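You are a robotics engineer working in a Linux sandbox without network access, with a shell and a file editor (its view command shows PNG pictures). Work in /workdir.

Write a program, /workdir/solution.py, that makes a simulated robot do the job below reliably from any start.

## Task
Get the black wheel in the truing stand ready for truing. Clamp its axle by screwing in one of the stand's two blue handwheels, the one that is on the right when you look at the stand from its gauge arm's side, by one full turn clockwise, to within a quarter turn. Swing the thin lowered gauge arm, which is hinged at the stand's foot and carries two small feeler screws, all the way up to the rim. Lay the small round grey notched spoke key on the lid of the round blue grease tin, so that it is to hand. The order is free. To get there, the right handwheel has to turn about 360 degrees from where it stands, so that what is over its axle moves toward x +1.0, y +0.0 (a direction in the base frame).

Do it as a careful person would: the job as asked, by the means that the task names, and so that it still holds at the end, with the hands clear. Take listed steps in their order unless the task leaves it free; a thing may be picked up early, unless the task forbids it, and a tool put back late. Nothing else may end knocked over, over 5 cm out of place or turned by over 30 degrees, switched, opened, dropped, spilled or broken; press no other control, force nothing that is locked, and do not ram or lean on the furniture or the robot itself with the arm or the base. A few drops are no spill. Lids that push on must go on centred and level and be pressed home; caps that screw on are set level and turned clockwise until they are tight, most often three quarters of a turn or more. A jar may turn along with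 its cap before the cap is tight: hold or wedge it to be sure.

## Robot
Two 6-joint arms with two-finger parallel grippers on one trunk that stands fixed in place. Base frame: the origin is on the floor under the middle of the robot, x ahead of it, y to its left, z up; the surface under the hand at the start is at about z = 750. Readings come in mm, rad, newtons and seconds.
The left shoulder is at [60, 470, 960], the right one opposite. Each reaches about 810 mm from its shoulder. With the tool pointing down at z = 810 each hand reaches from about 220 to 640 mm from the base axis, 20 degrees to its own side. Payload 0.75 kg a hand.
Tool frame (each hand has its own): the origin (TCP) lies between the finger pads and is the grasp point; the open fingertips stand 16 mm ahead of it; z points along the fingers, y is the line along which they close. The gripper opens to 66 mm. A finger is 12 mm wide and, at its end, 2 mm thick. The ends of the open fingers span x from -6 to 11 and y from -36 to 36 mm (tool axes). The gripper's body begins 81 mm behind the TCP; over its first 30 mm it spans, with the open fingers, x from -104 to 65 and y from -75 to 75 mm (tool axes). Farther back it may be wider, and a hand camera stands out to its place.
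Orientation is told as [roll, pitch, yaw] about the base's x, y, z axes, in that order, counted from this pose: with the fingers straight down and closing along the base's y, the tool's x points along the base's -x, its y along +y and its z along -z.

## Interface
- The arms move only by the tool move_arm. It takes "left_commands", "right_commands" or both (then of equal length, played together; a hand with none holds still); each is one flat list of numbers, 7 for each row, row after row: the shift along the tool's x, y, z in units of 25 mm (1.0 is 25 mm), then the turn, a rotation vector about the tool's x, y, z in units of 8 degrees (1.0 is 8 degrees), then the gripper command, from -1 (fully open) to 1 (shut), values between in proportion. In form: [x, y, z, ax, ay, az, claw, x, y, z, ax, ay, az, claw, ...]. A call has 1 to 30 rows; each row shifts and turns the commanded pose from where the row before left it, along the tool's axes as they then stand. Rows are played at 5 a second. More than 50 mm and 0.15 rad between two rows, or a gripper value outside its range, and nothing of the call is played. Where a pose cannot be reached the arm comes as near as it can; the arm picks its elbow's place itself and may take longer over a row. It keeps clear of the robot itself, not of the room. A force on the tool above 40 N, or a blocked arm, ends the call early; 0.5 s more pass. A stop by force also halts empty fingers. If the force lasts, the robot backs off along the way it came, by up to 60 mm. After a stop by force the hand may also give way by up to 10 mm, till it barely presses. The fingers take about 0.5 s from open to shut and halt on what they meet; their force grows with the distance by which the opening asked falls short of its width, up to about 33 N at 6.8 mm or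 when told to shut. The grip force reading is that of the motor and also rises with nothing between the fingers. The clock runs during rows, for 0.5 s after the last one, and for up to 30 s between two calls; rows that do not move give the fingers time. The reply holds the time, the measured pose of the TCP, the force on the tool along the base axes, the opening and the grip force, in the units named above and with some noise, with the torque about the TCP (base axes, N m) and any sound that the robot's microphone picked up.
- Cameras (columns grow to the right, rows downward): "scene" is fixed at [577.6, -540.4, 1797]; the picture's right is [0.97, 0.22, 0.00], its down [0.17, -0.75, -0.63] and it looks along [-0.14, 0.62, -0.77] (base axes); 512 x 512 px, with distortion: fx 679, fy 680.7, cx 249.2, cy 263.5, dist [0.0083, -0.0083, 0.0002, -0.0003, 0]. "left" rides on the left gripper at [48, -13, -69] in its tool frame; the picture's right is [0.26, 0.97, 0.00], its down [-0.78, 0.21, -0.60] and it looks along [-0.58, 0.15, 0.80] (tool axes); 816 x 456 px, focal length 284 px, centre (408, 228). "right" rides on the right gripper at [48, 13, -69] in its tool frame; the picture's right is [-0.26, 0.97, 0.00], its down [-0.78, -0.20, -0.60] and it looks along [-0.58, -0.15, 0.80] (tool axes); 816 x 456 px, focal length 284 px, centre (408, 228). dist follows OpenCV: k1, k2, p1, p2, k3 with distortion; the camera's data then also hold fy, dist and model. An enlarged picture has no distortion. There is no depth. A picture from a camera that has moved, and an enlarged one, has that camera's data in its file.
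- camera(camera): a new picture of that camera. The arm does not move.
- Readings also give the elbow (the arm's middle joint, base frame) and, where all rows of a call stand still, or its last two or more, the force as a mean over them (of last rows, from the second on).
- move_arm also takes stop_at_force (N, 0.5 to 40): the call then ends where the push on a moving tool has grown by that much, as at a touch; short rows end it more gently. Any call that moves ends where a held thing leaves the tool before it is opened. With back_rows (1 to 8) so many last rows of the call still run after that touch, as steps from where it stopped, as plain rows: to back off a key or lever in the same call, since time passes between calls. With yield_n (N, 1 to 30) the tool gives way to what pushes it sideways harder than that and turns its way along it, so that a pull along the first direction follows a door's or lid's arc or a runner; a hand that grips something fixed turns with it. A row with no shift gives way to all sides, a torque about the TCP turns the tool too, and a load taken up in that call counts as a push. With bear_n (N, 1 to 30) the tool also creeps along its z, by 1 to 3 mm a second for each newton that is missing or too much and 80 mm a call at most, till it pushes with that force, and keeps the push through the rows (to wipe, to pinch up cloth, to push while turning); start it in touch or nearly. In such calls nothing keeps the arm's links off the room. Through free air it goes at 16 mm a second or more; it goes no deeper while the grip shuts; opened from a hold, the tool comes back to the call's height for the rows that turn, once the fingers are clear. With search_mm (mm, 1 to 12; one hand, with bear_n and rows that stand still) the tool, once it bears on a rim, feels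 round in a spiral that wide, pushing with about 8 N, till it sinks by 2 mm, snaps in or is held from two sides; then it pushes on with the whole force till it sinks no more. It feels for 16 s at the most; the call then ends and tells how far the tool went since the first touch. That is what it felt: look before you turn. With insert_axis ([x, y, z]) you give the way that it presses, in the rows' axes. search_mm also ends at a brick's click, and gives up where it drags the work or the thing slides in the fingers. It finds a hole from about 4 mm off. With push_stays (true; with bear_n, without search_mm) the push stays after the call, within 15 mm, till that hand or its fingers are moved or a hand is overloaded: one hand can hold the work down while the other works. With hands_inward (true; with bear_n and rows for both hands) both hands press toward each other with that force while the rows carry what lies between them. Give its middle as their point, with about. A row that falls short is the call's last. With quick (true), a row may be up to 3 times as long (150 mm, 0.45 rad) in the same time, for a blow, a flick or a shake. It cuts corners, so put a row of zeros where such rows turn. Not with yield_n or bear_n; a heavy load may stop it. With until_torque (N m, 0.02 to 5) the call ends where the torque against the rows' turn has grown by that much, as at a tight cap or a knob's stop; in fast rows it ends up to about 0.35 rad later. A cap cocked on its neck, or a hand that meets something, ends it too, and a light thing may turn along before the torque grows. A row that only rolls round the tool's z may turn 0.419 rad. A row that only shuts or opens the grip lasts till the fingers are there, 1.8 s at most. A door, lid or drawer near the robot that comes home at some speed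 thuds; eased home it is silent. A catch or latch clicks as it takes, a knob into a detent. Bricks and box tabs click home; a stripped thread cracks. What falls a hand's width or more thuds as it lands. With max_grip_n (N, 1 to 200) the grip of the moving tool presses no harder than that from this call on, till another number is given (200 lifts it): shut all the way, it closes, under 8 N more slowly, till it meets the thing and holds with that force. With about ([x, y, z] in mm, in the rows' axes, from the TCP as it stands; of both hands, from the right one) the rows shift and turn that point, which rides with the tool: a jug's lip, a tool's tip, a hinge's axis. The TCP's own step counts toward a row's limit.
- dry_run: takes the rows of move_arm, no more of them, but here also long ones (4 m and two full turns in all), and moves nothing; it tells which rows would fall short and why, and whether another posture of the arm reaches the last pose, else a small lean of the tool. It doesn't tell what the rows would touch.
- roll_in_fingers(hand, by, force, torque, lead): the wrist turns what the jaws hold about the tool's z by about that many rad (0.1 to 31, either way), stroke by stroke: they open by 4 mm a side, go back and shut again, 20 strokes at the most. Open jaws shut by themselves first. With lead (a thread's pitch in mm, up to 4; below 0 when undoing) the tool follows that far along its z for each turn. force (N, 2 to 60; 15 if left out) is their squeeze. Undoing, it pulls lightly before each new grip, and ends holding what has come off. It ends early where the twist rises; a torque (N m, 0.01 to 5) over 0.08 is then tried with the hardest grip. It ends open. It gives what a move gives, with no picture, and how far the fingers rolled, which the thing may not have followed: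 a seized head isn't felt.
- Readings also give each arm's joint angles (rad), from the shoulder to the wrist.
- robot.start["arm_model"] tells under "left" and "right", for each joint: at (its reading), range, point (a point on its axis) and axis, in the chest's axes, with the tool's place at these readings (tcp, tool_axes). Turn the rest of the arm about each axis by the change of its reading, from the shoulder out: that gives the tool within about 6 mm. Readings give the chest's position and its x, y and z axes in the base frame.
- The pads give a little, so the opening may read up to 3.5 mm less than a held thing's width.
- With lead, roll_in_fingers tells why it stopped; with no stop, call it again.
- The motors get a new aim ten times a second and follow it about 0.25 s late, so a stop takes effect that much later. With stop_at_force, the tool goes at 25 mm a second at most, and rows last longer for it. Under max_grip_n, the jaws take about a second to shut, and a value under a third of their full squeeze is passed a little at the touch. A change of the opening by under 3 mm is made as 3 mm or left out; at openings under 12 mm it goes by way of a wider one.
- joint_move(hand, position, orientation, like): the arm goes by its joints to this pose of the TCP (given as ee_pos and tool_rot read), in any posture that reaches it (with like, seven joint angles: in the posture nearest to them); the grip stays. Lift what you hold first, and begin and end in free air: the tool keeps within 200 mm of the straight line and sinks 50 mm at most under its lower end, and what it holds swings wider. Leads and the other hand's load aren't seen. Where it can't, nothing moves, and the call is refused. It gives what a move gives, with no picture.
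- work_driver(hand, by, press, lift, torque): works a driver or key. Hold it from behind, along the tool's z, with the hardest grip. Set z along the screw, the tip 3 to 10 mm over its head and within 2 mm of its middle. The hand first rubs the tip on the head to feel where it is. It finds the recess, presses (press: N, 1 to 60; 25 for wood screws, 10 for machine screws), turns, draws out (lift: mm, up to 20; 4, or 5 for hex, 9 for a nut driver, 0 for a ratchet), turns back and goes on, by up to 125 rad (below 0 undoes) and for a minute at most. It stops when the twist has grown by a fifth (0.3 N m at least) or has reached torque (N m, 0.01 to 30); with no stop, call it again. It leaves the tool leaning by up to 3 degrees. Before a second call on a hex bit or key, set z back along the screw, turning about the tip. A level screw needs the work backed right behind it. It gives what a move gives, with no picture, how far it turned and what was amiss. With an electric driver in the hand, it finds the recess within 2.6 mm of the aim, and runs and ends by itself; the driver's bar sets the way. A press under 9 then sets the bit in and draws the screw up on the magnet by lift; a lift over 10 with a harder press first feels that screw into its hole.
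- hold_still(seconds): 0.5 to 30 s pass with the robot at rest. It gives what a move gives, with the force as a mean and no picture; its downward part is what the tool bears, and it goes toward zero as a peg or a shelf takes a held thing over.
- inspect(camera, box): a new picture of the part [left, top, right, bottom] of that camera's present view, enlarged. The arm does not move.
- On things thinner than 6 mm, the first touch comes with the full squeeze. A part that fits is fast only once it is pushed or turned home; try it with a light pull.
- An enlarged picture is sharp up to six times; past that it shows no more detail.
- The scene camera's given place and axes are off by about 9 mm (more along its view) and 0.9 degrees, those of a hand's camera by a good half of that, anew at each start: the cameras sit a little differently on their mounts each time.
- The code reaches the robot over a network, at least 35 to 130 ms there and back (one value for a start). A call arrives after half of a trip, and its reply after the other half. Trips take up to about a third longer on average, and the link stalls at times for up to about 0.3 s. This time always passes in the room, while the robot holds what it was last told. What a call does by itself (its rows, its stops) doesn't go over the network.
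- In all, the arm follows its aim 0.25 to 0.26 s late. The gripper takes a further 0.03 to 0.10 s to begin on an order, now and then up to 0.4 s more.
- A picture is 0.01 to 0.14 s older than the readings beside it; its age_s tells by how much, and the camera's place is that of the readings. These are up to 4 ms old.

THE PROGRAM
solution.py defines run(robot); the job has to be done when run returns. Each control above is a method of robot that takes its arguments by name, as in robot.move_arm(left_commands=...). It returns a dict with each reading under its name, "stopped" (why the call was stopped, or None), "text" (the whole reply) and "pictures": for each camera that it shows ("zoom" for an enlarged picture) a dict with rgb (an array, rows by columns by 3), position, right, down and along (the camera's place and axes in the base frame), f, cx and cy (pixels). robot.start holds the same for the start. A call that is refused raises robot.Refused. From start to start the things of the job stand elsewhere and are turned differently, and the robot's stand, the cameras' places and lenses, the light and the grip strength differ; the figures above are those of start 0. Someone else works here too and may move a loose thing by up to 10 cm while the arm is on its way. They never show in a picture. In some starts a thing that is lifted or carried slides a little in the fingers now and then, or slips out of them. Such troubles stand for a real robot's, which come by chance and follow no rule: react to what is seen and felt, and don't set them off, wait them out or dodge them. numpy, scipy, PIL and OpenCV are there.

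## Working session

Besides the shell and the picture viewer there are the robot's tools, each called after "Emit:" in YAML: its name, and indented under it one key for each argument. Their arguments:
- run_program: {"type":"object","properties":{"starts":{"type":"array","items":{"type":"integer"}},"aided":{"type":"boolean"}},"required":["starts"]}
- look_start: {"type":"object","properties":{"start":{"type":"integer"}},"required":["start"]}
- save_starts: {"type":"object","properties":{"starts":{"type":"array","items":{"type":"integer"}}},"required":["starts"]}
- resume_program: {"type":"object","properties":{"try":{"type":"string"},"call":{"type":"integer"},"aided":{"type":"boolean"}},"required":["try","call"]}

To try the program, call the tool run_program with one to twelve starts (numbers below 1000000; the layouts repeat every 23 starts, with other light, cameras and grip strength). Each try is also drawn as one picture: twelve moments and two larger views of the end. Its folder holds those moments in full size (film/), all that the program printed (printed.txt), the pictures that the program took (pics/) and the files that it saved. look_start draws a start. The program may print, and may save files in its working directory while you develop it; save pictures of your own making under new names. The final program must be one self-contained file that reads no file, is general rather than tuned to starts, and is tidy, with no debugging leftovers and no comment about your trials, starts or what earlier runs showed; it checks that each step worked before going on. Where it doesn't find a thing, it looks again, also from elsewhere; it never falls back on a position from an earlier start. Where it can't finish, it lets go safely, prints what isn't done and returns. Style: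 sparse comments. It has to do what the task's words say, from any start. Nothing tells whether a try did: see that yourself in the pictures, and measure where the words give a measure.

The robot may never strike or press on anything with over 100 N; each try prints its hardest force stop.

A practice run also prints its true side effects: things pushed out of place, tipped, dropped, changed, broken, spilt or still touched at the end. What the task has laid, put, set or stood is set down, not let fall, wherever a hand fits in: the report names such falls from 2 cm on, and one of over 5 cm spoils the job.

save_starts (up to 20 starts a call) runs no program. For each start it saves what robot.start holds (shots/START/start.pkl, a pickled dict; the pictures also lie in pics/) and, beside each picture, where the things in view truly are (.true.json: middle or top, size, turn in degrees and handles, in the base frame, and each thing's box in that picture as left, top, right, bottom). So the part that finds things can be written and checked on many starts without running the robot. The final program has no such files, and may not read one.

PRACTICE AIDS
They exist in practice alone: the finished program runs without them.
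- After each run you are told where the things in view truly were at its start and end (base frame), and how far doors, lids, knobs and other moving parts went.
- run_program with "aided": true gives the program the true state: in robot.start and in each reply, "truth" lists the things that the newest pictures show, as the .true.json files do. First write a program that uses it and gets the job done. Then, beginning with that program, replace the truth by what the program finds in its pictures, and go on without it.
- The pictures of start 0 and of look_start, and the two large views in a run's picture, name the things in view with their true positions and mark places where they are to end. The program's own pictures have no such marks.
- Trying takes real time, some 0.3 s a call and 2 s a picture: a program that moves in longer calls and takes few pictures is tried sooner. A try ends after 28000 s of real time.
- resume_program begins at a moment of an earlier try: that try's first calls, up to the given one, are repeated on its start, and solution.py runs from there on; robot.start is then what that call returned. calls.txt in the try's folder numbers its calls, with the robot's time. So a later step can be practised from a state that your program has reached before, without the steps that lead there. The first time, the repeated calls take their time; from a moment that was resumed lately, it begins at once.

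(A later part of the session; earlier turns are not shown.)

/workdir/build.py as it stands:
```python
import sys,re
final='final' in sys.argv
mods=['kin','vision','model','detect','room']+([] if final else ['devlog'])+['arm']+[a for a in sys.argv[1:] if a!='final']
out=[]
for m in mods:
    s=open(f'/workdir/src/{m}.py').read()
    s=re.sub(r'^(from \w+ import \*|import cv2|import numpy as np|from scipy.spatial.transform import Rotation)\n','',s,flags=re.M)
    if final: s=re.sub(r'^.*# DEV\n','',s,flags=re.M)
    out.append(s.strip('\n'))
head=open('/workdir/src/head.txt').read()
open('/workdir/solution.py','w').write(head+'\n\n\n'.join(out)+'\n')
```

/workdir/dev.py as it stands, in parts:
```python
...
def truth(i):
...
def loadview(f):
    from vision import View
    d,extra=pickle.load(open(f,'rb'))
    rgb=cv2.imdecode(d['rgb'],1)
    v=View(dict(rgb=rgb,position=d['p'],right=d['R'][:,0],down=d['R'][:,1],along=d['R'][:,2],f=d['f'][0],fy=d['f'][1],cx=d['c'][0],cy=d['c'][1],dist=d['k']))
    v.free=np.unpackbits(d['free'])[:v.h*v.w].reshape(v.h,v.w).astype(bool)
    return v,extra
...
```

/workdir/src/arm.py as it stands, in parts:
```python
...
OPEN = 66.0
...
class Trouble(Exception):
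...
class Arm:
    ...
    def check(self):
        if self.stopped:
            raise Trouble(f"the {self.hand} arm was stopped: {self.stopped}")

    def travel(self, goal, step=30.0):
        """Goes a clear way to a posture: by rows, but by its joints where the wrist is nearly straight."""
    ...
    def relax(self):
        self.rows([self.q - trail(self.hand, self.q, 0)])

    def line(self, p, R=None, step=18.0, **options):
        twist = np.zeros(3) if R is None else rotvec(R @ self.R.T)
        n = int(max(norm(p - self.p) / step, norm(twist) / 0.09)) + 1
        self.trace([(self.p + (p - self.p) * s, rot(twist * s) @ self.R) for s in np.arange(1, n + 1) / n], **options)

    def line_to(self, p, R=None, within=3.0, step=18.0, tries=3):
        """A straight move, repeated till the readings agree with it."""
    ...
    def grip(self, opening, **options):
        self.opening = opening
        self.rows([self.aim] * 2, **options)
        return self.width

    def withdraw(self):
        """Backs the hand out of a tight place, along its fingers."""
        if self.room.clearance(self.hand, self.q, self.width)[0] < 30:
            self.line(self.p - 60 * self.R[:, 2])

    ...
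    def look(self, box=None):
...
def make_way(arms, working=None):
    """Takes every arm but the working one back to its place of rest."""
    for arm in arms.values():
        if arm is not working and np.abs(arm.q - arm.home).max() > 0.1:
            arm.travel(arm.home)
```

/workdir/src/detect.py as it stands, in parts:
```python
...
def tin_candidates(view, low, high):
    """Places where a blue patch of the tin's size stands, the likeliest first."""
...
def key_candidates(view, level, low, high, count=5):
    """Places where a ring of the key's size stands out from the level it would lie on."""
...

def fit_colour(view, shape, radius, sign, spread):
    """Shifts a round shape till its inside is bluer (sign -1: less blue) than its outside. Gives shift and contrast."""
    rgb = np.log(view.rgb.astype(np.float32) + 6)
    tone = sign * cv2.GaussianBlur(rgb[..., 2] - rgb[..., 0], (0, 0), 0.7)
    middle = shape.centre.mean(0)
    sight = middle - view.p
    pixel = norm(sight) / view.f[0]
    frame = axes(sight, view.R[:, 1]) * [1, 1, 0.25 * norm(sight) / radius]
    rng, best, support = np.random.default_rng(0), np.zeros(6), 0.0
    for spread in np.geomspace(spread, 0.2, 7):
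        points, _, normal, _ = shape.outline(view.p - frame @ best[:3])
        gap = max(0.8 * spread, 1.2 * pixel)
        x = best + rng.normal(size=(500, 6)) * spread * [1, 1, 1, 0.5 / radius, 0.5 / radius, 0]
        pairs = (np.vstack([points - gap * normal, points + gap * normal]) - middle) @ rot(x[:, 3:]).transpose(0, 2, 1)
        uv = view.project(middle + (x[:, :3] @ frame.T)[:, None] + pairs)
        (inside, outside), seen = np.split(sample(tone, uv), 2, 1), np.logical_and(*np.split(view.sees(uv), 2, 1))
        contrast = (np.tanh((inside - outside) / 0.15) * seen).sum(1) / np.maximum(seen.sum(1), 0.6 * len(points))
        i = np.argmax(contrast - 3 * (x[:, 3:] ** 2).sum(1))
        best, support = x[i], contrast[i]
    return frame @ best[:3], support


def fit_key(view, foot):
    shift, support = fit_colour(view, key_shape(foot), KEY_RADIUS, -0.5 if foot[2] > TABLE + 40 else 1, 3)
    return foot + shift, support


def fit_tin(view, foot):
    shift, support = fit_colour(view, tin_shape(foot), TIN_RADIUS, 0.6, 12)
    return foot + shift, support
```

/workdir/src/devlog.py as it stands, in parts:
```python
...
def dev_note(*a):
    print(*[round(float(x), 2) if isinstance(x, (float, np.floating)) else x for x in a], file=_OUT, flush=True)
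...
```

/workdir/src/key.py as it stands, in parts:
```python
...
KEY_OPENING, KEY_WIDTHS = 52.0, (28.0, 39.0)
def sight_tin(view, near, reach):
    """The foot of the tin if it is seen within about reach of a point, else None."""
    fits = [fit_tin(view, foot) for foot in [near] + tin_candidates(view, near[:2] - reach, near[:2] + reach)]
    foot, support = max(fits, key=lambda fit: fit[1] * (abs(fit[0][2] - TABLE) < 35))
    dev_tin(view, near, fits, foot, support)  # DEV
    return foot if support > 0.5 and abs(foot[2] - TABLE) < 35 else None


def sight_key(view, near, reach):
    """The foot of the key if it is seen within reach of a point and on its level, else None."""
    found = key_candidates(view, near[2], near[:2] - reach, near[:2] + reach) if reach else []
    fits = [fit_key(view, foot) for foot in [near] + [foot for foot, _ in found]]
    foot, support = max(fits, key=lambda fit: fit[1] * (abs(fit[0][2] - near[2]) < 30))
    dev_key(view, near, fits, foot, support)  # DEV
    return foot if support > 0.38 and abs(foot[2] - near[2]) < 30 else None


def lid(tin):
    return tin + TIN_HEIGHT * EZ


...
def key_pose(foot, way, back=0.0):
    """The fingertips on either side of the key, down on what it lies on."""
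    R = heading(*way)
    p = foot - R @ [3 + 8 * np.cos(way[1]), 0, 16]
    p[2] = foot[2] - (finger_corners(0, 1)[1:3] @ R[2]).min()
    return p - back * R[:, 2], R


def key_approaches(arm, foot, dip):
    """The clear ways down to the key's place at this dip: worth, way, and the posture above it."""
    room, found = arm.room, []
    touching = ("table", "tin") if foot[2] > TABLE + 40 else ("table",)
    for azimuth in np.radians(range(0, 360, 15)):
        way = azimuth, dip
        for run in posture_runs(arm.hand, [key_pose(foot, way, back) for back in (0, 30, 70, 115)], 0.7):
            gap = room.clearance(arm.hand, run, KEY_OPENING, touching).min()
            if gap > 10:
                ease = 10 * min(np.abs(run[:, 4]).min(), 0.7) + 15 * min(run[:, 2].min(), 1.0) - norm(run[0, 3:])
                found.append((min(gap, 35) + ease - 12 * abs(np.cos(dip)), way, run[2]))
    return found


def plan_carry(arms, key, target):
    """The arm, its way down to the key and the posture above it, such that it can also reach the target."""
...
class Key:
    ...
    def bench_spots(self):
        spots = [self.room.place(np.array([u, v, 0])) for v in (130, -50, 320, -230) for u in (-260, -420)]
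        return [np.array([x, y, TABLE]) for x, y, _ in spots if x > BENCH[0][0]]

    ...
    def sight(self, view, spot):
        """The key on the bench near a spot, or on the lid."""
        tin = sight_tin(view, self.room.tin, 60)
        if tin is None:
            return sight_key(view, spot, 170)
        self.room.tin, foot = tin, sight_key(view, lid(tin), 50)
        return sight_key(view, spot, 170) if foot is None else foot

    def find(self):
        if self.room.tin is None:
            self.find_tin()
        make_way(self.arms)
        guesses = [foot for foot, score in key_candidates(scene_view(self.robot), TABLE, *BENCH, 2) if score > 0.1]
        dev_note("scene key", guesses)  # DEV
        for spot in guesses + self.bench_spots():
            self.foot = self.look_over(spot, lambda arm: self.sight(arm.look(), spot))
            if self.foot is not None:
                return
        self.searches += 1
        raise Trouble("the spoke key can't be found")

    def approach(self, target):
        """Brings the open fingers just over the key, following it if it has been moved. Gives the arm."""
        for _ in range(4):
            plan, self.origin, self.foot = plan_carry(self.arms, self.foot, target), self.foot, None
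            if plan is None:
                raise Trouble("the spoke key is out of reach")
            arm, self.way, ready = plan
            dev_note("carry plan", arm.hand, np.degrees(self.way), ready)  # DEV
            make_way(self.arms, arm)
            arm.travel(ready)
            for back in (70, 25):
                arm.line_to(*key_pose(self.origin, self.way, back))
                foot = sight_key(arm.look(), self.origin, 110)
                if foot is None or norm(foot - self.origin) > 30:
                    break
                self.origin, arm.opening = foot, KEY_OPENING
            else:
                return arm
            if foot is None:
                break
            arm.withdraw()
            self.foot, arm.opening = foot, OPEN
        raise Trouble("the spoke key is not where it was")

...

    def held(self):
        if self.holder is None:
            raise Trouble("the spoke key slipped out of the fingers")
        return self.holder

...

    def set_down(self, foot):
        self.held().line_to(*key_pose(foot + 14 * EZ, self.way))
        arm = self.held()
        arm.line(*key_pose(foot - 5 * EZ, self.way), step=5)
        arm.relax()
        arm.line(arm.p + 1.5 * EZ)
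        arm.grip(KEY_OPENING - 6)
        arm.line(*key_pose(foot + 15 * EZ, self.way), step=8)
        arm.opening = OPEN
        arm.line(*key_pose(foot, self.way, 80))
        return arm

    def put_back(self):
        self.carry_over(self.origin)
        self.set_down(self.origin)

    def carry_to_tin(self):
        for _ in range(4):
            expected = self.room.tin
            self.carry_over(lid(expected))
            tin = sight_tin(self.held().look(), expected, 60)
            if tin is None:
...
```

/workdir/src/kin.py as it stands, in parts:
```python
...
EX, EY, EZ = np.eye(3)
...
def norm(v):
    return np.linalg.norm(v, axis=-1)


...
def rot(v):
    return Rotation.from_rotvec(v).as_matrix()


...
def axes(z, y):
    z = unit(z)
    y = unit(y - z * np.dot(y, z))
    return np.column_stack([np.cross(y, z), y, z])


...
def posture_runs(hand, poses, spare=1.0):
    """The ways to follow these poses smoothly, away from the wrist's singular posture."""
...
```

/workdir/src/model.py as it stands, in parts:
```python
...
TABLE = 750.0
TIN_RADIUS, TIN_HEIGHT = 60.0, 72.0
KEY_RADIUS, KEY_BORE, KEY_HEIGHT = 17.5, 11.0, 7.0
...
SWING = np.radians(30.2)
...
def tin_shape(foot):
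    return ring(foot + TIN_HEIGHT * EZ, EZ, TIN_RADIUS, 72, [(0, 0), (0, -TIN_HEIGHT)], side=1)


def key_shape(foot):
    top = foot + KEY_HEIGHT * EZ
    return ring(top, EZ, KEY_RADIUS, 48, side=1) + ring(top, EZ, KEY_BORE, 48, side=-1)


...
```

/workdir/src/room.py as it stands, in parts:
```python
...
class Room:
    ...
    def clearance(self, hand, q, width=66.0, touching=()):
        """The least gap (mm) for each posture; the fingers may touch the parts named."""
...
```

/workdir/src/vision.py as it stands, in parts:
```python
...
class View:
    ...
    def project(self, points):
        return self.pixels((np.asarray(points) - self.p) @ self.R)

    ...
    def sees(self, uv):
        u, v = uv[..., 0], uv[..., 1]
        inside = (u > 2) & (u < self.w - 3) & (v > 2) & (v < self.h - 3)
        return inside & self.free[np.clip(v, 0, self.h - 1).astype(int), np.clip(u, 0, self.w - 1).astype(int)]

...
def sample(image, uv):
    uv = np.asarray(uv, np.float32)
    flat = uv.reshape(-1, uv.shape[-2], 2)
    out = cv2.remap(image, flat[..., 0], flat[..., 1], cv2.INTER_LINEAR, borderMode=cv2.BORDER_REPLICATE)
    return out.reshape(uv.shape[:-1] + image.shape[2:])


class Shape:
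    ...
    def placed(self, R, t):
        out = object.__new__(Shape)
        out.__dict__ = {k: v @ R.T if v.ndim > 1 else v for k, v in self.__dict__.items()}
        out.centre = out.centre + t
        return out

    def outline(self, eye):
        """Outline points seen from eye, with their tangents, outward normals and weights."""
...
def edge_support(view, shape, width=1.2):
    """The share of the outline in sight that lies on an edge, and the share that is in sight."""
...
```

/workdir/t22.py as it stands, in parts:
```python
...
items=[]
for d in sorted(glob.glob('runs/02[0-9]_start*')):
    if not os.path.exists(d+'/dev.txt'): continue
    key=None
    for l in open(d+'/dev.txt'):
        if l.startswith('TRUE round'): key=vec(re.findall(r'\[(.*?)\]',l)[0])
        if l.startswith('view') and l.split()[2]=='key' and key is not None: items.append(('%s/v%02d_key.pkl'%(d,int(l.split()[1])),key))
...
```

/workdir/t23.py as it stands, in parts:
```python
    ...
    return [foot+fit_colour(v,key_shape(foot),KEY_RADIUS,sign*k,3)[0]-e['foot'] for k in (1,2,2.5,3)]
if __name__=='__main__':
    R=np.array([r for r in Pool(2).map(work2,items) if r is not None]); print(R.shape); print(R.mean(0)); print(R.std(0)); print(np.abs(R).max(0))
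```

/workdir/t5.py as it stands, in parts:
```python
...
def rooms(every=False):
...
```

```bash
cd /workdir && python3 - <<'EOF'
s=open('src/detect.py').read()
old=s[s.index("def fit_colour("):]
new='''def fit_colour(view, shape, radius, sign, spread):
    """Shifts a round shape till its inside is bluer (sign < 0: less blue) than its outside. Gives shift and support."""
    rgb = np.log(view.rgb.astype(np.float32) + 6)
    tone = sign * cv2.GaussianBlur(rgb[..., 2] - rgb[..., 0], (0, 0), 0.7)
    middle = shape.centre.mean(0)
    sight = middle - view.p
    pixel = norm(sight) / view.f[0]
    frame = axes(sight, view.R[:, 1]) * [1, 1, 0.25 * norm(sight) / radius]
    rng, best = np.random.default_rng(0), np.zeros(6)
    for spread in np.geomspace(spread, 0.2, 7):
        points, _, normal, _ = shape.outline(view.p - frame @ best[:3])
        gap = max(0.8 * spread, 1.2 * pixel)
        x = best + rng.normal(size=(500, 6)) * spread * [1, 1, 1, 0.5 / radius, 0.5 / radius, 0]
        pairs = (np.vstack([points - gap * normal, points + gap * normal]) - middle) @ rot(x[:, 3:]).transpose(0, 2, 1)
        uv = view.project(middle + (x[:, :3] @ frame.T)[:, None] + pairs)
        (inside, outside), seen = np.split(sample(tone, uv), 2, 1), np.logical_and(*np.split(view.sees(uv), 2, 1))
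        contrast, share = inside - outside, seen / np.maximum(seen.sum(1, keepdims=True), 0.6 * len(points))
        i = np.argmax((np.tanh(contrast / 0.15) * share).sum(1) - 3 * (x[:, 3:] ** 2).sum(1))
        best = x[i]
    shift = frame @ best[:3]
    return shift, 0.7 * np.tanh(contrast[i] / 0.05) @ share[i] + 0.3 * edge_support(view, shape.placed(np.eye(3), shift))[0]


def fit_key(view, foot):
    shift, support = fit_colour(view, key_shape(foot), KEY_RADIUS, -0.5 if foot[2] > TABLE + 40 else 1, 3)
    return foot + shift, support


def fit_tin(view, foot):
    shift, support = fit_colour(view, tin_shape(foot), TIN_RADIUS, 0.6, 12)
    return foot + shift, support
'''
open('src/detect.py','w').write(s.replace(old,new))
EOF
cat > t24.py <<'EOF'
from dev import *
import re
from detect import *
from multiprocessing import Pool
def vec(s): return np.array([float(x) for x in s.replace(',',' ').split()])
items=[]
for d in sorted(glob.glob('runs/02[0-9]_start*')):
    if not os.path.exists(d+'/dev.txt'): continue
    T={}
    for l in open(d+'/dev.txt'):
        if l.startswith('TRUE round'): T['key']=vec(re.findall(r'\[(.*?)\]',l)[0])
        if l.startswith('TRUE blue'): T['tin']=vec(re.findall(r'\[(.*?)\]',l)[0])-[0,0,36]
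        if l.startswith('view') and l.split()[2] in T: items.append(('%s/v%02d_%s.pkl'%(d,int(l.split()[1]),l.split()[2]),l.split()[2],T[l.split()[2]]))
def work(it):
    f,kind,true=it; v,e=loadview(f); near=e['near']; out=[]
    if kind=='key':
        reach=170 if near[2]<790 else 50
        fits=[fit_key(v,p) for p in [near]+[c for c,_ in key_candidates(v,near[2],near[:2]-reach,near[:2]+reach)]]
    else:
        fits=[fit_tin(v,p) for p in [near]+tin_candidates(v,near[:2]-100,near[:2]+100)+[near+d for d in ([90,0,0],[-90,0,0],[0,90,0],[0,-90,0],[150,100,0],[150,-100,0])]]
    return f,kind+('L' if near[2]>790 else ''),np.array([(s*(abs(p[2]-near[2])<(30 if kind=='key' else 35)),norm((p-true)[:2])<25 and abs(p[2]-true[2])<35, norm((p-true)[:2])) for p,s in fits])
if __name__=='__main__':
    R=Pool(2).map(work,items)
    for kind in ('key','keyL','tin'):
        T=sorted(((a[:,0]*a[:,1]).max(),f) for f,l,a in R if l==kind and a[:,1].any())
        F=sorted(((a[:,0]*(1-a[:,1])).max(),f,a[(a[:,0]*(1-a[:,1])).argmax(),2]) for f,l,a in R if l==kind)
        print(kind,len(T),np.array([t[0] for t in T[:8]]),np.array([t[0] for t in F[-8:]]),np.array([t[2] for t in F[-8:]]).round(),[t[1][5:] for t in T[:3]],[t[1][5:] for t in F[-3:]])
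EOF
python3 t24.py
```

```text
key 89 [0.12 0.58 0.62 0.62 0.64 0.67 0.68 0.7 ] [0.33 0.33 0.38 0.38 0.39 0.42 0.43 0.44] [170. 185. 123. 205. 244. 220. 199. 175.] ['020_start0/v30_key.pkl', '025_start13/v37_key.pkl', '025_start9/v32_key.pkl'] ['024_start15/v31_key.pkl', '025_start12/v27_key.pkl', '024_start3/v37_key.pkl']
keyL 22 [0.74 0.78 0.81 0.81 0.82 0.82 0.82 0.82] [0.15 0.16 0.19 0.21 0.23 0.25 0.26 0.31] [ 44. 151. 210. 196.  49.  53.  52.  52.] ['024_start3/v45_key.pkl', '020_start0/v37_key.pkl', '025_start10/v43_key.pkl'] ['023_start7/v39_key.pkl', '024_start2/v39_key.pkl', '020_start0/v37_key.pkl']
tin 90 [0.   0.04 0.26 0.44 0.45 0.45 0.51 0.53] [0.36 0.4  0.41 0.42 0.47 0.49 0.5  0.72] [ 57.  55.  53. 216.  32.  35.  27.  40.] ['025_start41/v29_tin.pkl', '023_start15/v32_tin.pkl', '025_start12/v26_tin.pkl'] ['024_start8/v29_tin.pkl', '023_start1/v29_tin.pkl', '025_start14/v32_tin.pkl']
```

```bash
cd /workdir && cat > t25.py <<'EOF'
from t24 import *
def work2(it):
    f,kind,true=it; v,e=loadview(f); near=e['near']
    p,s=max([fit_tin(v,p) for p in [near]+tin_candidates(v,near[:2]-60,near[:2]+60)],key=lambda fit:fit[1]*(abs(fit[0][2]-750)<35))
    return f[5:-8],round(s,2),round(e['support'],2),round(edge_support(v,tin_shape(p))[1],2),round(norm((p-true)[:2])),round(p[2]-750)
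if __name__=='__main__':
    R=Pool(2).map(work2,[i for i in items if i[1]=='tin'])
    for r in sorted(R,key=lambda r:r[3])[:42]: print(*r)
    print(min(r[1] for r in R if r[3]>.7),max(r[4] for r in R if r[3]>.7))
EOF
python3 t25.py
```

```text
025_start41/v29 0.0 0.0 0.0 18 11
023_start15/v32 0.04 0.01 0.15 9 -26
023_start18/v32 0.45 0.3 0.18 11 1
024_start3/v39 0.44 0.32 0.18 23 -18
023_start28/v26 0.53 0.35 0.19 13 -24
025_start10/v37 0.06 0.02 0.19 37 5
025_start9/v29 0.45 0.36 0.21 17 -6
020_start5/v23 0.51 0.38 0.22 8 -24
023_start1/v29 0.5 0.39 0.24 27 -30
025_start38/v29 0.03 0.01 0.28 58 -14
020_start0/v31 0.57 0.48 0.29 19 -23
025_start12/v26 0.47 0.43 0.29 32 -16
024_start8/v34 0.62 0.56 0.33 14 -24
024_start15/v29 0.67 0.63 0.39 14 -9
020_start0/v26 0.71 0.66 0.4 8 1
024_start3/v32 0.67 0.66 0.4 11 -2
025_start13/v34 0.79 0.7 0.43 3 -6
025_start14/v32 0.72 0.68 0.44 40 2
025_start13/v29 0.75 0.75 0.46 5 -10
023_start6/v29 0.71 0.68 0.5 19 -15
024_start2/v32 0.85 0.89 0.58 4 -4
024_start4/v37 0.77 0.72 0.58 9 -4
023_start6/v34 0.78 0.84 0.6 13 -1
024_start8/v39 0.87 0.94 0.61 2 8
023_start7/v29 0.95 0.97 0.64 16 0
024_start7/v29 0.96 0.97 0.64 17 -1
024_start8/v29 0.91 0.97 0.64 5 0
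025_start10/v41 0.6 0.7 0.64 6 -5
024_start3/v43 0.76 0.8 0.65 2 3
023_start7/v37 0.89 0.97 0.67 2 2
024_start3/v44 0.89 0.93 0.67 3 3
024_start7/v34 0.9 0.92 0.67 2 2
024_start4/v32 0.98 0.99 0.68 2 -2
025_start9/v33 0.69 0.79 0.68 10 -1
020_start5/v27 0.89 0.91 0.69 10 -2
025_start38/v33 0.81 0.85 0.69 3 5
024_start4/v38 0.96 1.0 0.71 6 3
025_start10/v42 0.9 0.96 0.72 7 -2
025_start14/v39 0.74 0.82 0.72 17 -4
020_start0/v35 0.85 0.95 0.74 5 3
023_start18/v36 0.88 0.87 0.75 3 6
020_start5/v18 0.94 0.9 0.78 15 -5
0.74 24
```

```bash
cd /workdir && python3 - <<'EOF'
s=open('src/key.py').read()
s=s.replace('''    return foot if support > 0.5 and abs(foot[2] - TABLE) < 35 else None
''','''    in_sight = edge_support(view, tin_shape(foot))[1]
    return foot if min(support, in_sight) > 0.5 and abs(foot[2] - TABLE) < 35 else None
''')
s=s.replace("support > 0.38 and","support > 0.5 and")
old=s[s.index("    def approach(self, target):"):s.index("    def held(self):")]
new='''    def close_in(self, arm):
        """Brings the open fingers down to just over the key. Gives where it last saw the key, or None."""
        for back in (70, 25, 25, 25, 25):
            arm.line_to(*key_pose(self.origin, self.way, back))
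            foot = sight_key(arm.look(), self.origin, 110)
            if foot is None or norm(foot - self.origin) > 30:
                return foot
            moved, self.origin, arm.opening = norm(foot - self.origin), foot, KEY_OPENING
            if back == 25 and moved < 8:
                return foot
        return None

    def approach(self, target):
        """Goes to the key, following it if it has been moved. Gives the arm."""
        for _ in range(4):
            plan, self.origin, self.foot = plan_carry(self.arms, self.foot, target), self.foot, None
            if plan is None:
                raise Trouble("the spoke key is out of reach")
            arm, self.way, ready = plan
            dev_note("carry plan", arm.hand, np.degrees(self.way), ready)  # DEV
            make_way(self.arms, arm)
            arm.travel(ready)
            foot = self.close_in(arm)
            if foot is None:
                break
            if norm(foot - self.origin) < 8:
                return arm
            arm.withdraw()
            self.foot, arm.opening = foot, OPEN
        raise Trouble("the spoke key is not where it was")

    def pick(self, target):
        arm, self.laid = self.approach(target), False
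        arm.line_to(*key_pose(self.origin + 8 * EZ, self.way), within=2, tries=2)
        arm.line(*key_pose(self.origin - 2 * EZ, self.way), step=5)
        arm.check()
        arm.relax()
        self.hand = arm.hand
        arm.grip(0)
        if self.holder is None:
            raise Trouble("the spoke key is not in the fingers")
        arm.line(*key_pose(self.origin, self.way, 25), step=8)
        self.held().line(*key_pose(self.origin, self.way, 115))
        arm.check()

'''
s=s.replace(old,new)
s=s.replace('''        for spot in guesses + self.bench_spots():
            self.foot =''','''        for spot in guesses + [lid(self.room.tin)] + self.bench_spots():
            self.foot =''')
s=s.replace('''        tin = sight_tin(view, self.room.tin, 60)
        if tin is None:
            return sight_key(view, spot, 170)
''','''        tin, spot = sight_tin(view, self.room.tin, 60), np.r_[spot[:2], TABLE]
        if tin is None:
            return sight_key(view, spot, 170)
''')
open('src/key.py','w').write(s)
EOF
python3 build.py stand key main; cat t11.py
```

```text
from t5 import *
from key import *
for i,r,A in rooms(True):
    t=time.time(); r.lift=SWING; T=truth(i); k=T['key']*[1,1,0]+750*EZ
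    pl=plan_carry(A,k,lid(r.tin))
    if pl is None: print(i,'none'); continue
    arm,way,q=pl; t=time.time()-t
    g=[r.clearance(arm.hand,arm.posture(*key_pose(k,way,b),q),KEY_OPENING,('table',))[0] for b in (0,30,70,115)]
    vp=downward_viewpoints(arm,k)
    print(i,arm.hand,np.degrees(way),q,np.round(g),len(vp),vp[:1],round(t,1))
```

```bash
cd /workdir && python3 - <<'EOF'
import glob,re
for d in sorted(glob.glob('runs/02[3-5]_start*')):
    L=open(d+'/dev.txt').read().split('\n')
    i=max(k for k,l in enumerate(L) if l.startswith('laid'))
    j=max(k for k in range(i) if L[k].startswith('  tin') and k<i-8)
    seg=L[j:i]
    offs=[re.findall(r'\[(.*?)\]',l)[0].split()[2] for l in seg if l.startswith('      off')]
    z=[l.split()[-1][:-1] for l in seg if l.startswith('TRUE round')]
    print(d[5:],L[j].split('->')[1].split()[-2],offs[:-2],z)
EOF
```

```text
023_start1 [86. ['0.9', '2.3', '0.'] ['843.0', '826.0', '827.0', '825.0']
023_start15 [98. ['-2.', '3.8', '-1.6'] ['840.0', '827.0', '827.0', '825.0']
023_start18 [87. ['-3.4', '-2.2', '1.4', '-0.8'] ['839.0', '841.0', '826.0', '826.0', '825.0']
023_start28 [95. ['-3.9', '-0.6', '5.', '1.'] ['835.0', '839.0', '825.0', '826.0', '828.0', '825.0']
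023_start6 [78. ['0.1', '7.', '0.2'] ['837.0', '825.0', '826.0', '827.0', '825.0']
023_start7 [97. ['-0.1', '4.2', '-0.7'] ['840.0', '825.0', '826.0', '825.0']
024_start15 [99. ['-0.5', '4.8', '-1.7'] ['840.0', '827.0', '827.0', '825.0']
024_start2 [84. ['0.1', '3.4', '0.6'] ['841.0', '826.0', '828.0', '825.0']
024_start3 [80. ['-1.3', '3.8', '0.5'] ['840.0', '826.0', '828.0', '825.0']
024_start4 [71. ['-1.5', '10.', '-1.3'] ['833.0', '826.0', '825.0']
024_start7 [92. ['-0.4', '3.2', '0.5'] ['841.0', '826.0', '828.0', '825.0']
024_start8 [91. ['1.3', '3.5', '-0.6'] ['842.0', '826.0', '826.0', '827.0', '825.0']
025_start10 [70. ['-2.3', '11.6', '-1.6'] ['829.0', '825.0', '826.0', '825.0']
025_start11 [89. ['-0.7', '4.1', '0.'] ['839.0', '826.0', '826.0', '827.0', '825.0']
025_start12 [89. ['1.9', '2.2', '-0.3'] ['844.0', '825.0', '826.0', '827.0', '825.0']
025_start13 [94. ['2.2', '3.8', '1.1'] ['843.0', '826.0', '828.0', '825.0']
025_start14 [82. ['0.1', '8.6', '-0.7'] ['834.0', '826.0', '827.0', '825.0']
025_start38 [85. ['-2.9', '-4.2', '1.5', '7.2', '-1.3'] ['835.0', '834.0', '840.0', '827.0', '825.0']
025_start41 [92. ['-3.1', '-3.4', '1.7', '4.2', '-1.5'] ['838.0', '837.0', '843.0', '826.0', '826.0', '825.0']
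025_start9 [79. ['-0.8', '5.7', '0.7'] ['837.0', '825.0', '826.0', '828.0', '825.0']
```

```bash
cd /workdir && cat t5.py && cat > t26.py <<'EOF'
from t5 import *
from key import *
ang=np.arange(8)*np.pi/4
for i,r,A in rooms(True):
    r.lift=SWING; T=truth(i); k0=T['key']*[1,1,0]+750*EZ; out=[]
    for a in ang:
        k=k0+100*np.array([np.cos(a),np.sin(a),0])
        u,v,_=(k-r.middle)@r.axes
        if norm((k-r.tin)[:2])<80 or k[0]<195 or u>-150: out.append('-'); continue
        pl=plan_carry(A,k,lid(r.tin))
        out.append(pl[0].hand[0] if pl else 'NONE(%d,%d|%d,%d|tin %d|%s)'%(*k[:2],u,v,norm((k-r.tin)[:2]),''.join(h[0] for h in A if any(key_approaches(A[h],k,d) for d in np.radians([52,60,70,80,90,102,114,124])))))
    print(i,*out,flush=True)
EOF
timeout 560 python3 t26.py
```

```text
from dev import *
import builtins,time; import itertools; builtins.groupby=itertools.groupby; builtins.product=itertools.product
builtins.dev_note=lambda *a:None; builtins.dev_reply=lambda *a:None; builtins.dev_view=lambda *a,**k:None
from arm import *
class Fake:
    def __init__(s,st): s.start=st
def rooms(every=False):
    seen=set()
    for i in range(23):
        T=truth(i); k=tuple(T['c'].round())
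        if k in seen and not every: continue
        seen.add(k); r=Room(); r.set_stand(T['c'],T['yaw']); r.tin=T['tin']*[1,1,0]+750*EZ; s=start(i); s.setdefault('stopped',None)
        arms={h:Arm(Fake(s),h,r) for h in SIDE}
        yield i,r,arms
0 l l l l l l l l
1 - - l l l l l -
2 - - - l l l l -
3 l l l l - r l l
4 - l l l - l l l
5 - r r r r r - -
6 l l - l l l l l
7 l l l l l l l l
8 l l l l - r r r
9 - - l l l l l -
10 NONE(514,40|-191,66|tin 136|r) - - l l l l l
11 l l l - - - l l
12 l l l - - - l l
13 l l l l - l l l
14 l l l l l l l l
15 r r r r r r r -
16 - NONE(498,145|-157,172|tin 82|) - - l l l l
17 l - l l l l l l
18 r r r r r r r r
19 - - NONE(440,135|-215,111|tin 89|) l l l l -
20 l l l - - - l l
21 l l l l l l l l
22 l l l l l l l l
```

```bash
cd /workdir && cat > t27.py <<'EOF'
from t5 import *
from key import *
cases={10:(514,40),16:(498,145),19:(440,135)}
for i,r,A in rooms(True):
    if i not in cases: continue
    r.lift=SWING; k=np.r_[cases[i],750.]
    for h in A:
      for spare in (.7,.3):
        best=[]
        for dip,az in product(np.radians([45,52,60,70,80,90,102,114,124,135]),np.radians(range(0,360,15))):
            for run in posture_runs(h,[key_pose(k,(az,dip),b) for b in (0,30,70,115)],spare):
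                best.append((r.clearance(h,run,KEY_OPENING,('table',)).min().round(),round(np.degrees(az)),round(np.degrees(dip)),len(key_approaches(A[h],lid(r.tin),dip))))
        print(i,h,spare,[tuple(int(x) for x in b) for b in sorted(best)[::-1][:5]])
EOF
python3 t27.py
```

```text
10 left 0.7 [(12, 15, 45, 22), (12, 15, 45, 22), (10, 195, 124, 22), (10, 195, 124, 22), (10, 15, 52, 22)]
10 left 0.3 [(12, 15, 45, 22), (12, 15, 45, 22), (10, 195, 124, 22), (10, 195, 124, 22), (10, 15, 52, 22)]
10 right 0.7 [(24, 210, 124, 0), (17, 30, 45, 0), (17, 30, 45, 0), (12, 60, 45, 0), (12, 60, 45, 0)]
10 right 0.3 [(24, 210, 124, 0), (24, 210, 124, 0), (17, 45, 45, 0), (17, 30, 45, 0), (17, 30, 45, 0)]
16 left 0.7 [(4, 345, 90, 20), (0, 0, 90, 20), (-1, 330, 90, 20), (-5, 345, 80, 20), (-5, 330, 80, 20)]
16 left 0.3 [(4, 345, 90, 20), (0, 0, 90, 20), (-1, 330, 90, 20), (-1, 165, 90, 20), (-5, 345, 80, 20)]
16 right 0.7 []
16 right 0.3 []
19 left 0.7 [(3, 105, 90, 20), (0, 240, 124, 27), (0, 240, 124, 27), (-1, 60, 52, 27), (-4, 240, 114, 24)]
19 left 0.3 [(14, 120, 90, 20), (3, 105, 90, 20), (0, 240, 124, 27), (0, 240, 124, 27), (0, 120, 102, 20)]
19 right 0.7 []
19 right 0.3 [(6, 75, 45, 0), (6, 75, 45, 0), (0, 60, 45, 0), (-4, 255, 135, 0), (-4, 255, 135, 0)]
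```

```bash
cd /workdir && python3 - <<'EOF'
s=open('src/key.py').read()
s=s.replace('''            if gap > 10:
                ease = 10 * min(np.abs(run[:, 4]).min(), 0.7) + 15 * min(run[:, 2].min(), 1.0) - norm(run[0, 3:])
                found.append((min(gap, 35) + ease - 12 * abs(np.cos(dip)), way, run[2]))
''','''            if gap > 2:
                ease = 10 * min(np.abs(run[:, 4]).min(), 0.7) + 15 * min(run[:, 2].min(), 1.0) - norm(run[0, 3:])
                found.append((min(gap, 35) + 8 * min(gap, 11) + ease - 12 * abs(np.cos(dip)), way, run[2]))
''')
old=s[s.index("    def set_down(self, foot):"):s.index("    def put_back(self):")]
new='''    def set_down(self, foot):
        """Lowers the key till the hand is held up, and only then lets go."""
        self.held().line_to(*key_pose(foot + 14 * EZ, self.way))
        for depth in (9, 21):
            arm, (p, R) = self.held(), key_pose(foot - depth * EZ, self.way)
            arm.line(p, R, step=5)
            dev_note("set down", depth, arm.p[2] - p[2])  # DEV
            if arm.p[2] - p[2] > 4.5:
                break
        else:
            arm.line(*key_pose(foot, self.way, 70))
            raise Trouble("there is nothing under the spoke key")
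        arm.relax()
        arm.line(arm.p + 1.5 * EZ)
        arm.grip(KEY_OPENING - 6)
        arm.line(*key_pose(foot + 15 * EZ, self.way), step=8)
        arm.opening = OPEN
        arm.line(*key_pose(foot, self.way, 80))
        return arm

'''
s=s.replace(old,new)
open('src/key.py','w').write(s)
EOF
python3 build.py stand key main
```

```text
(no output)
```

Emit:
run_program:
  starts: [13,10,16,17,19,20,21,22]
  aided: true

```text
start 13: the program ran to its end; ended at 311 s after 160 calls; force stops 0; side effects: none; picture: runs/026_start13/film.png
truly, at the start (base frame, mm): right handwheel middle [656.0, -133.0, 1092.0], turned to -360.0 degrees (shut 2160.0, open -3240.0); gauge arm middle [512.0, 26.0, 856.0], turned to 30.2 degrees (shut 0.0, open 32.0); round spoke key middle [275.0, 24.0, 753.0], turned 173.0 degrees; blue grease tin middle [395.0, 278.0, 786.0], turned -7.0 degrees
truly, at the end (base frame, mm): right handwheel middle [656.0, -131.0, 1092.0], turned to -7.5 degrees (shut 2160.0, open -3240.0); gauge arm middle [539.0, 23.0, 920.0], turned to -1.6 degrees (shut 0.0, open 32.0); round spoke key middle [400.0, 273.0, 825.0], turned -158.0 degrees; blue grease tin middle [395.0, 278.0, 786.0], turned -7.0 degrees
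truly, parts that move: right handwheel turns from 2160 (shut) to -3240 (open) degrees: -360 at the start, -360 to -7.5 on the way, -7.5 at the end; gauge arm turns from 0 (shut) to 32 (open) degrees: 30.2 at the start, -1.6 to 31.8 on the way, -1.6 at the end; right axle cup slides from 12 (shut) to -18 (open) mm: -2 at the start, -2 to -0 on the way, -0 at the end; wheel hub turns from 0 (shut) to 4 (open) degrees: -0.2 at the start, -0.2 to -0.2 on the way, -0.2 at the end; hub flanges turns from 0 (shut) to 4 (open) degrees: -0.2 at the start, -0.2 to -0.2 on the way, -0.2 at the end; spare bronze wheel axle turns from 0 (shut) to 360 (open) degrees: 0.1 at the start, 0 to 0.1 on the way, 0 at the end; hub flanges turns from 0 (shut) to 4 (open) degrees: -0.3 at the start, -0.3 to -0.3 on the way, -0.3 at the end; wheel hub turns from 0 (shut) to 4 (open) degrees: 0.4 at the start, 0.4 to 0.4 on the way, 0.4 at the end
Done: the axle is clamped, the gauge arm is up and the spoke key lies on the tin.

start 10: the program ran to its end; ended at 373 s after 179 calls; force stops 0; side effects: none; picture: runs/026_start10/film.png
truly, at the start (base frame, mm): right handwheel middle [706.0, -183.0, 1092.0], turned to -360.0 degrees (shut 2160.0, open -3240.0); gauge arm middle [562.0, -24.0, 856.0], turned to 30.2 degrees (shut 0.0, open 32.0); round spoke key middle [414.0, 40.0, 753.0], turned -25.0 degrees; blue grease tin middle [458.0, 164.0, 786.0], turned -119.0 degrees
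truly, at the end (base frame, mm): right handwheel middle [716.0, -179.0, 1092.0], turned to 0.4 degrees (shut 2160.0, open -3240.0); gauge arm middle [594.0, -29.0, 920.0], turned to -1.4 degrees (shut 0.0, open 32.0); round spoke key middle [452.0, 162.0, 825.0], turned 5.0 degrees; blue grease tin middle [458.0, 164.0, 786.0], turned -119.0 degrees
truly, parts that move: right handwheel turns from 2160 (shut) to -3240 (open) degrees: -360 at the start, -360 to 0.4 on the way, 0.4 at the end; gauge arm turns from 0 (shut) to 32 (open) degrees: 30.2 at the start, -1.4 to 32 on the way, -1.4 at the end; right axle cup slides from 12 (shut) to -18 (open) mm: -2 at the start, -2 to 0 on the way, 0 at the end; wheel hub turns from 0 (shut) to 4 (open) degrees: -0.2 at the start, -0.2 to -0.2 on the way, -0.2 at the end; spare bronze wheel axle turns from 0 (shut) to 360 (open) degrees: 0.1 at the start, 0.1 to 0.1 on the way, 0.1 at the end; hub flanges turns from 0 (shut) to 4 (open) degrees: -0.2 at the start, -0.2 to -0.2 on the way, -0.2 at the end; hub flanges turns from 0 (shut) to 4 (open) degrees: -0.3 at the start, -0.3 to -0.3 on the way, -0.3 at the end; wheel hub turns from 0 (shut) to 4 (open) degrees: 0.4 at the start, 0.4 to 0.4 on the way, 0.4 at the end
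Done: the axle is clamped, the gauge arm is up and the spoke key lies on the tin.

start 16: the program ran to its end; ended at 307 s after 157 calls; force stops 0; side effects: none; picture: runs/026_start16/film.png
truly, at the start (base frame, mm): right handwheel middle [656.0, -183.0, 1092.0], turned to -360.0 degrees (shut 2160.0, open -3240.0); gauge arm middle [512.0, -24.0, 856.0], turned to 30.2 degrees (shut 0.0, open 32.0); round spoke key middle [428.0, 75.0, 753.0], turned 10.0 degrees; blue grease tin middle [421.0, 172.0, 786.0], turned 94.0 degrees
truly, at the end (base frame, mm): right handwheel middle [660.0, -180.0, 1092.0], turned to -5.3 degrees (shut 2160.0, open -3240.0); gauge arm middle [542.0, -27.0, 920.0], turned to -1.8 degrees (shut 0.0, open 32.0); round spoke key middle [427.0, 171.0, 825.0], turned -4.0 degrees; blue grease tin middle [421.0, 172.0, 786.0], turned 94.0 degrees; right feeler screw middle [474.0, -88.0, 1027.0], turned to -0.0 degrees (shut 2160.0, open -1440.0)
truly, parts that move: right handwheel turns from 2160 (shut) to -3240 (open) degrees: -360 at the start, -360 to -5.3 on the way, -5.3 at the end; gauge arm turns from 0 (shut) to 32 (open) degrees: 30.2 at the start, -1.8 to 31.8 on the way, -1.8 at the end; right axle cup slides from 12 (shut) to -18 (open) mm: -2 at the start, -2 to -0 on the way, -0 at the end; spare bronze wheel axle turns from 0 (shut) to 360 (open) degrees: 0.1 at the start, 0.1 to 0.1 on the way, 0.1 at the end; hub flanges turns from 0 (shut) to 4 (open) degrees: -0.2 at the start, -0.2 to -0.2 on the way, -0.2 at the end; wheel hub turns from 0 (shut) to 4 (open) degrees: -0.2 at the start, -0.2 to -0.2 on the way, -0.2 at the end; wheel hub turns from 0 (shut) to 4 (open) degrees: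 0.4 at the start, 0.4 to 0.4 on the way, 0.4 at the end; hub flanges turns from 0 (shut) to 4 (open) degrees: -0.3 at the start, -0.3 to -0.3 on the way, -0.3 at the end
Done: the axle is clamped, the gauge arm is up and the spoke key lies on the tin.

start 17: the program ran to its end; ended at 400 s after 207 calls; force stops 0; side effects: none; picture: runs/026_start17/film.png
truly, at the start (base frame, mm): right handwheel middle [656.0, -83.0, 1092.0], turned to -360.0 degrees (shut 2160.0, open -3240.0); gauge arm middle [512.0, 76.0, 856.0], turned to 30.2 degrees (shut 0.0, open 32.0); round spoke key middle [337.0, 245.0, 753.0], turned -61.0 degrees; blue grease tin middle [451.0, 325.0, 786.0], turned -162.0 degrees; left feeler screw middle [395.0, 113.0, 914.0], turned to 0.0 degrees (shut 2160.0, open -1440.0); left handwheel middle [656.0, 210.0, 1106.0], turned to 0.0 degrees (shut 540.0, open -5400.0)
truly, at the end (base frame, mm): right handwheel middle [663.0, -79.0, 1092.0], turned to 7.6 degrees (shut 2160.0, open -3240.0); gauge arm middle [541.0, 72.0, 918.0], turned to -0.7 degrees (shut 0.0, open 32.0); round spoke key middle [450.0, 323.0, 825.0], turned -30.0 degrees; blue grease tin middle [451.0, 325.0, 786.0], turned -162.0 degrees; left feeler screw middle [469.0, 104.0, 1028.0], turned to 0.0 degrees (shut 2160.0, open -1440.0); left handwheel middle [655.0, 212.0, 1106.0], turned to -0.0 degrees (shut 540.0, open -5400.0)
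truly, parts that move: right handwheel turns from 2160 (shut) to -3240 (open) degrees: -360 at the start, -360 to 7.6 on the way, 7.6 at the end; gauge arm turns from 0 (shut) to 32 (open) degrees: 30.2 at the start, -0.7 to 32 on the way, -0.7 at the end; left feeler screw turns from 2160 (shut) to -1440 (open) degrees: 0 at the start, 0 to 0 on the way, 0 at the end; left handwheel turns from 540 (shut) to -5400 (open) degrees: 0 at the start, 0 to 0 on the way, -0 at the end; wheel hub turns from 0 (shut) to 4 (open) degrees: 0.4 at the start, 0.4 to 0.4 on the way, 0.4 at the end; hub flanges turns from 0 (shut) to 4 (open) degrees: -0.3 at the start, -0.3 to -0.3 on the way, -0.3 at the end; black bicycle wheel axle turns from 0 (shut) to 360 (open) degrees: 0.8 at the start, -0.1 to 0.8 on the way, 0 at the end; spare bronze wheel axle turns from 0 (shut) to 360 (open) degrees: 0.1 at the start, 0.1 to 0.1 on the way, 0.1 at the end
Done: the axle is clamped, the gauge arm is up and the spoke key lies on the tin.

start 19: the program ran to its end; ended at 287 s after 145 calls; force stops 0; side effects: none; picture: runs/026_start19/film.png
truly, at the start (base frame, mm): right handwheel middle [656.0, -133.0, 1092.0], turned to -360.0 degrees (shut 2160.0, open -3240.0); gauge arm middle [512.0, 26.0, 856.0], turned to 30.2 degrees (shut 0.0, open 32.0); round spoke key middle [440.0, 35.0, 753.0], turned -41.0 degrees; blue grease tin middle [393.0, 211.0, 786.0], turned 80.0 degrees
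truly, at the end (base frame, mm): right handwheel middle [661.0, -130.0, 1092.0], turned to -1.6 degrees (shut 2160.0, open -3240.0); gauge arm middle [543.0, 22.0, 921.0], turned to -2.1 degrees (shut 0.0, open 32.0); round spoke key middle [395.0, 208.0, 825.0], turned 33.0 degrees; blue grease tin middle [393.0, 211.0, 786.0], turned 80.0 degrees
truly, parts that move: right handwheel turns from 2160 (shut) to -3240 (open) degrees: -360 at the start, -360 to -1.6 on the way, -1.6 at the end; gauge arm turns from 0 (shut) to 32 (open) degrees: 30.2 at the start, -2.1 to 31.5 on the way, -2.1 at the end; right axle cup slides from 12 (shut) to -18 (open) mm: -2 at the start, -2 to -0 on the way, -0 at the end; spare bronze wheel axle turns from 0 (shut) to 360 (open) degrees: 0.1 at the start, 0.1 to 0.1 on the way, 0.1 at the end; wheel hub turns from 0 (shut) to 4 (open) degrees: -0.2 at the start, -0.2 to -0.2 on the way, -0.2 at the end; hub flanges turns from 0 (shut) to 4 (open) degrees: -0.2 at the start, -0.2 to -0.2 on the way, -0.2 at the end; wheel hub turns from 0 (shut) to 4 (open) degrees: 0.4 at the start, 0.4 to 0.4 on the way, 0.4 at the end; hub flanges turns from 0 (shut) to 4 (open) degrees: -0.3 at the start, -0.3 to -0.3 on the way, -0.3 at the end
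Done: the axle is clamped, the gauge arm is up and the spoke key lies on the tin.

start 20: the program ran to its end; ended at 294 s after 156 calls; force stops 1, the hardest at 40 N; side effects: none; picture: runs/026_start20/film.png
truly, at the start (base frame, mm): right handwheel middle [656.0, -233.0, 1092.0], turned to -360.0 degrees (shut 2160.0, open -3240.0); gauge arm middle [512.0, -74.0, 856.0], turned to 30.2 degrees (shut 0.0, open 32.0); round spoke key middle [260.0, 35.0, 753.0], turned -115.0 degrees; blue grease tin middle [396.0, 209.0, 786.0], turned 59.0 degrees; thick timber block middle [340.0, 700.0, 795.0], turned -87.0 degrees; right feeler screw middle [395.0, -131.0, 910.0], turned to -0.0 degrees (shut 2160.0, open -1440.0); 20 inch knobbly tyre middle [554.0, 705.0, 876.0], turned -60.0 degrees
truly, at the end (base frame, mm): right handwheel middle [669.0, -229.0, 1092.0], turned to -6.2 degrees (shut 2160.0, open -3240.0); gauge arm middle [547.0, -79.0, 920.0], turned to -1.3 degrees (shut 0.0, open 32.0); round spoke key middle [396.0, 205.0, 825.0], turned -146.0 degrees; blue grease tin middle [396.0, 209.0, 786.0], turned 59.0 degrees; right feeler screw middle [479.0, -141.0, 1026.0], turned to -0.0 degrees (shut 2160.0, open -1440.0)
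truly, parts that move: right handwheel turns from 2160 (shut) to -3240 (open) degrees: -360 at the start, -360 to -6.2 on the way, -6.2 at the end; gauge arm turns from 0 (shut) to 32 (open) degrees: 30.2 at the start, -1.3 to 32 on the way, -1.3 at the end; right feeler screw turns from 2160 (shut) to -1440 (open) degrees: -0 at the start, -0 to -0 on the way, -0 at the end; right axle cup slides from 12 (shut) to -18 (open) mm: -2 at the start, -2 to -0 on the way, -0 at the end; hub flanges turns from 0 (shut) to 4 (open) degrees: -0.2 at the start, -0.2 to -0.2 on the way, -0.2 at the end; wheel hub turns from 0 (shut) to 4 (open) degrees: -0.2 at the start, -0.2 to 0.4 on the way, -0.2 at the end; spare bronze wheel axle turns from 0 (shut) to 360 (open) degrees: 0.1 at the start, 0.1 to 0.1 on the way, 0.1 at the end; hub flanges turns from 0 (shut) to 4 (open) degrees: -0.3 at the start, -0.3 to -0.3 on the way, -0.3 at the end
Done: the axle is clamped, the gauge arm is up and the spoke key lies on the tin.

start 21: the program ran to its end; ended at 304 s after 156 calls; force stops 0; side effects: none; picture: runs/026_start21/film.png
truly, at the start (base frame, mm): right handwheel middle [656.0, -233.0, 1092.0], turned to -360.0 degrees (shut 2160.0, open -3240.0); gauge arm middle [512.0, -74.0, 856.0], turned to 30.2 degrees (shut 0.0, open 32.0); round spoke key middle [302.0, 63.0, 753.0], turned -68.0 degrees; blue grease tin middle [406.0, 277.0, 786.0], turned -172.0 degrees; spoke nipple middle [469.0, -93.0, 1146.0], turned to -20.0 degrees (shut 720.0, open -900.0); spoke nipple middle [484.0, -98.0, 1186.0], turned to -270.0 degrees (shut 720.0, open -900.0); thick timber block middle [340.0, 700.0, 795.0], turned -87.0 degrees; right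 feeler screw middle [395.0, -131.0, 910.0], turned to -0.0 degrees (shut 2160.0, open -1440.0); spoke nipple middle [508.0, -96.0, 1222.0], turned to -60.0 degrees (shut 720.0, open -900.0); 20 inch knobbly tyre middle [554.0, 705.0, 876.0], turned -60.0 degrees
truly, at the end (base frame, mm): right handwheel middle [671.0, -228.0, 1092.0], turned to -1.2 degrees (shut 2160.0, open -3240.0); gauge arm middle [546.0, -80.0, 919.0], turned to -0.8 degrees (shut 0.0, open 32.0); round spoke key middle [408.0, 274.0, 825.0], turned -38.0 degrees; blue grease tin middle [406.0, 277.0, 786.0], turned -172.0 degrees; right feeler screw middle [478.0, -142.0, 1024.0], turned to -0.0 degrees (shut 2160.0, open -1440.0); spoke nipple middle [471.0, -100.0, 1105.0], turned to -75.0 degrees (shut 720.0, open -900.0); spoke nipple middle [478.0, -99.0, 1148.0], turned to -20.0 degrees (shut 720.0, open -900.0); spoke nipple middle [494.0, -103.0, 1189.0], turned to -270.0 degrees (shut 720.0, open -900.0); spoke nipple middle [474.0, -95.0, 1062.0], turned to -220.0 degrees (shut 720.0, open -900.0); thick timber block middle [340.0, 700.0, 795.0], turned -87.0 degrees; spoke nipple middle [518.0, -100.0, 1224.0], turned to -60.0 degrees (shut 720.0, open -900.0); 20 inch knobbly tyre middle [554.0, 705.0, 876.0], turned -60.0 degrees
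truly, parts that move: right handwheel turns from 2160 (shut) to -3240 (open) degrees: -360 at the start, -360 to -1.2 on the way, -1.2 at the end; gauge arm turns from 0 (shut) to 32 (open) degrees: 30.2 at the start, -0.8 to 31.8 on the way, -0.8 at the end; spoke nipple turns from 720 (shut) to -900 (open) degrees: -20 at the start, -20 to -20 on the way, -20 at the end; spoke nipple turns from 720 (shut) to -900 (open) degrees: -270 at the start, -270 to -270 on the way, -270 at the end; right feeler screw turns from 2160 (shut) to -1440 (open) degrees: -0 at the start, -0 to -0 on the way, -0 at the end; spoke nipple turns from 720 (shut) to -900 (open) degrees: -60 at the start, -60 to -60 on the way, -60 at the end; spoke nipple turns from 720 (shut) to -900 (open) degrees: -360 at the start, -360 to -360 on the way, -360 at the end; right axle cup slides from 12 (shut) to -18 (open) mm: -2 at the start, -2 to -0 on the way, -0 at the end
Done: the axle is clamped, the gauge arm is up and the spoke key lies on the tin.

start 22: the program ran to its end; ended at 300 s after 159 calls; force stops 0; side effects: none; picture: runs/026_start22/film.png
truly, at the start (base frame, mm): right handwheel middle [706.0, -183.0, 1092.0], turned to -360.0 degrees (shut 2160.0, open -3240.0); gauge arm middle [562.0, -24.0, 856.0], turned to 30.2 degrees (shut 0.0, open 32.0); round spoke key middle [313.0, 50.0, 753.0], turned 146.0 degrees; blue grease tin middle [469.0, 304.0, 786.0], turned 77.0 degrees
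truly, at the end (base frame, mm): right handwheel middle [708.0, -182.0, 1092.0], turned to -5.0 degrees (shut 2160.0, open -3240.0); gauge arm middle [590.0, -28.0, 919.0], turned to -1.3 degrees (shut 0.0, open 32.0); round spoke key middle [467.0, 306.0, 825.0], turned 176.0 degrees; blue grease tin middle [469.0, 304.0, 786.0], turned 77.0 degrees
truly, parts that move: right handwheel turns from 2160 (shut) to -3240 (open) degrees: -360 at the start, -360 to -5 on the way, -5 at the end; gauge arm turns from 0 (shut) to 32 (open) degrees: 30.2 at the start, -1.3 to 31.7 on the way, -1.3 at the end; right axle cup slides from 12 (shut) to -18 (open) mm: -2 at the start, -2 to -0 on the way, -0 at the end; wheel hub turns from 0 (shut) to 4 (open) degrees: -0.2 at the start, -0.2 to -0.2 on the way, -0.2 at the end; spare bronze wheel axle turns from 0 (shut) to 360 (open) degrees: 0.1 at the start, 0.1 to 0.1 on the way, 0.1 at the end; hub flanges turns from 0 (shut) to 4 (open) degrees: -0.2 at the start, -0.2 to -0.2 on the way, -0.2 at the end; hub flanges turns from 0 (shut) to 4 (open) degrees: -0.3 at the start, -0.3 to -0.3 on the way, -0.3 at the end; wheel hub turns from 0 (shut) to 4 (open) degrees: 0.4 at the start, 0.4 to 0.4 on the way, 0.4 at the end
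Done: the axle is clamped, the gauge arm is up and the spoke key lies on the tin.
```

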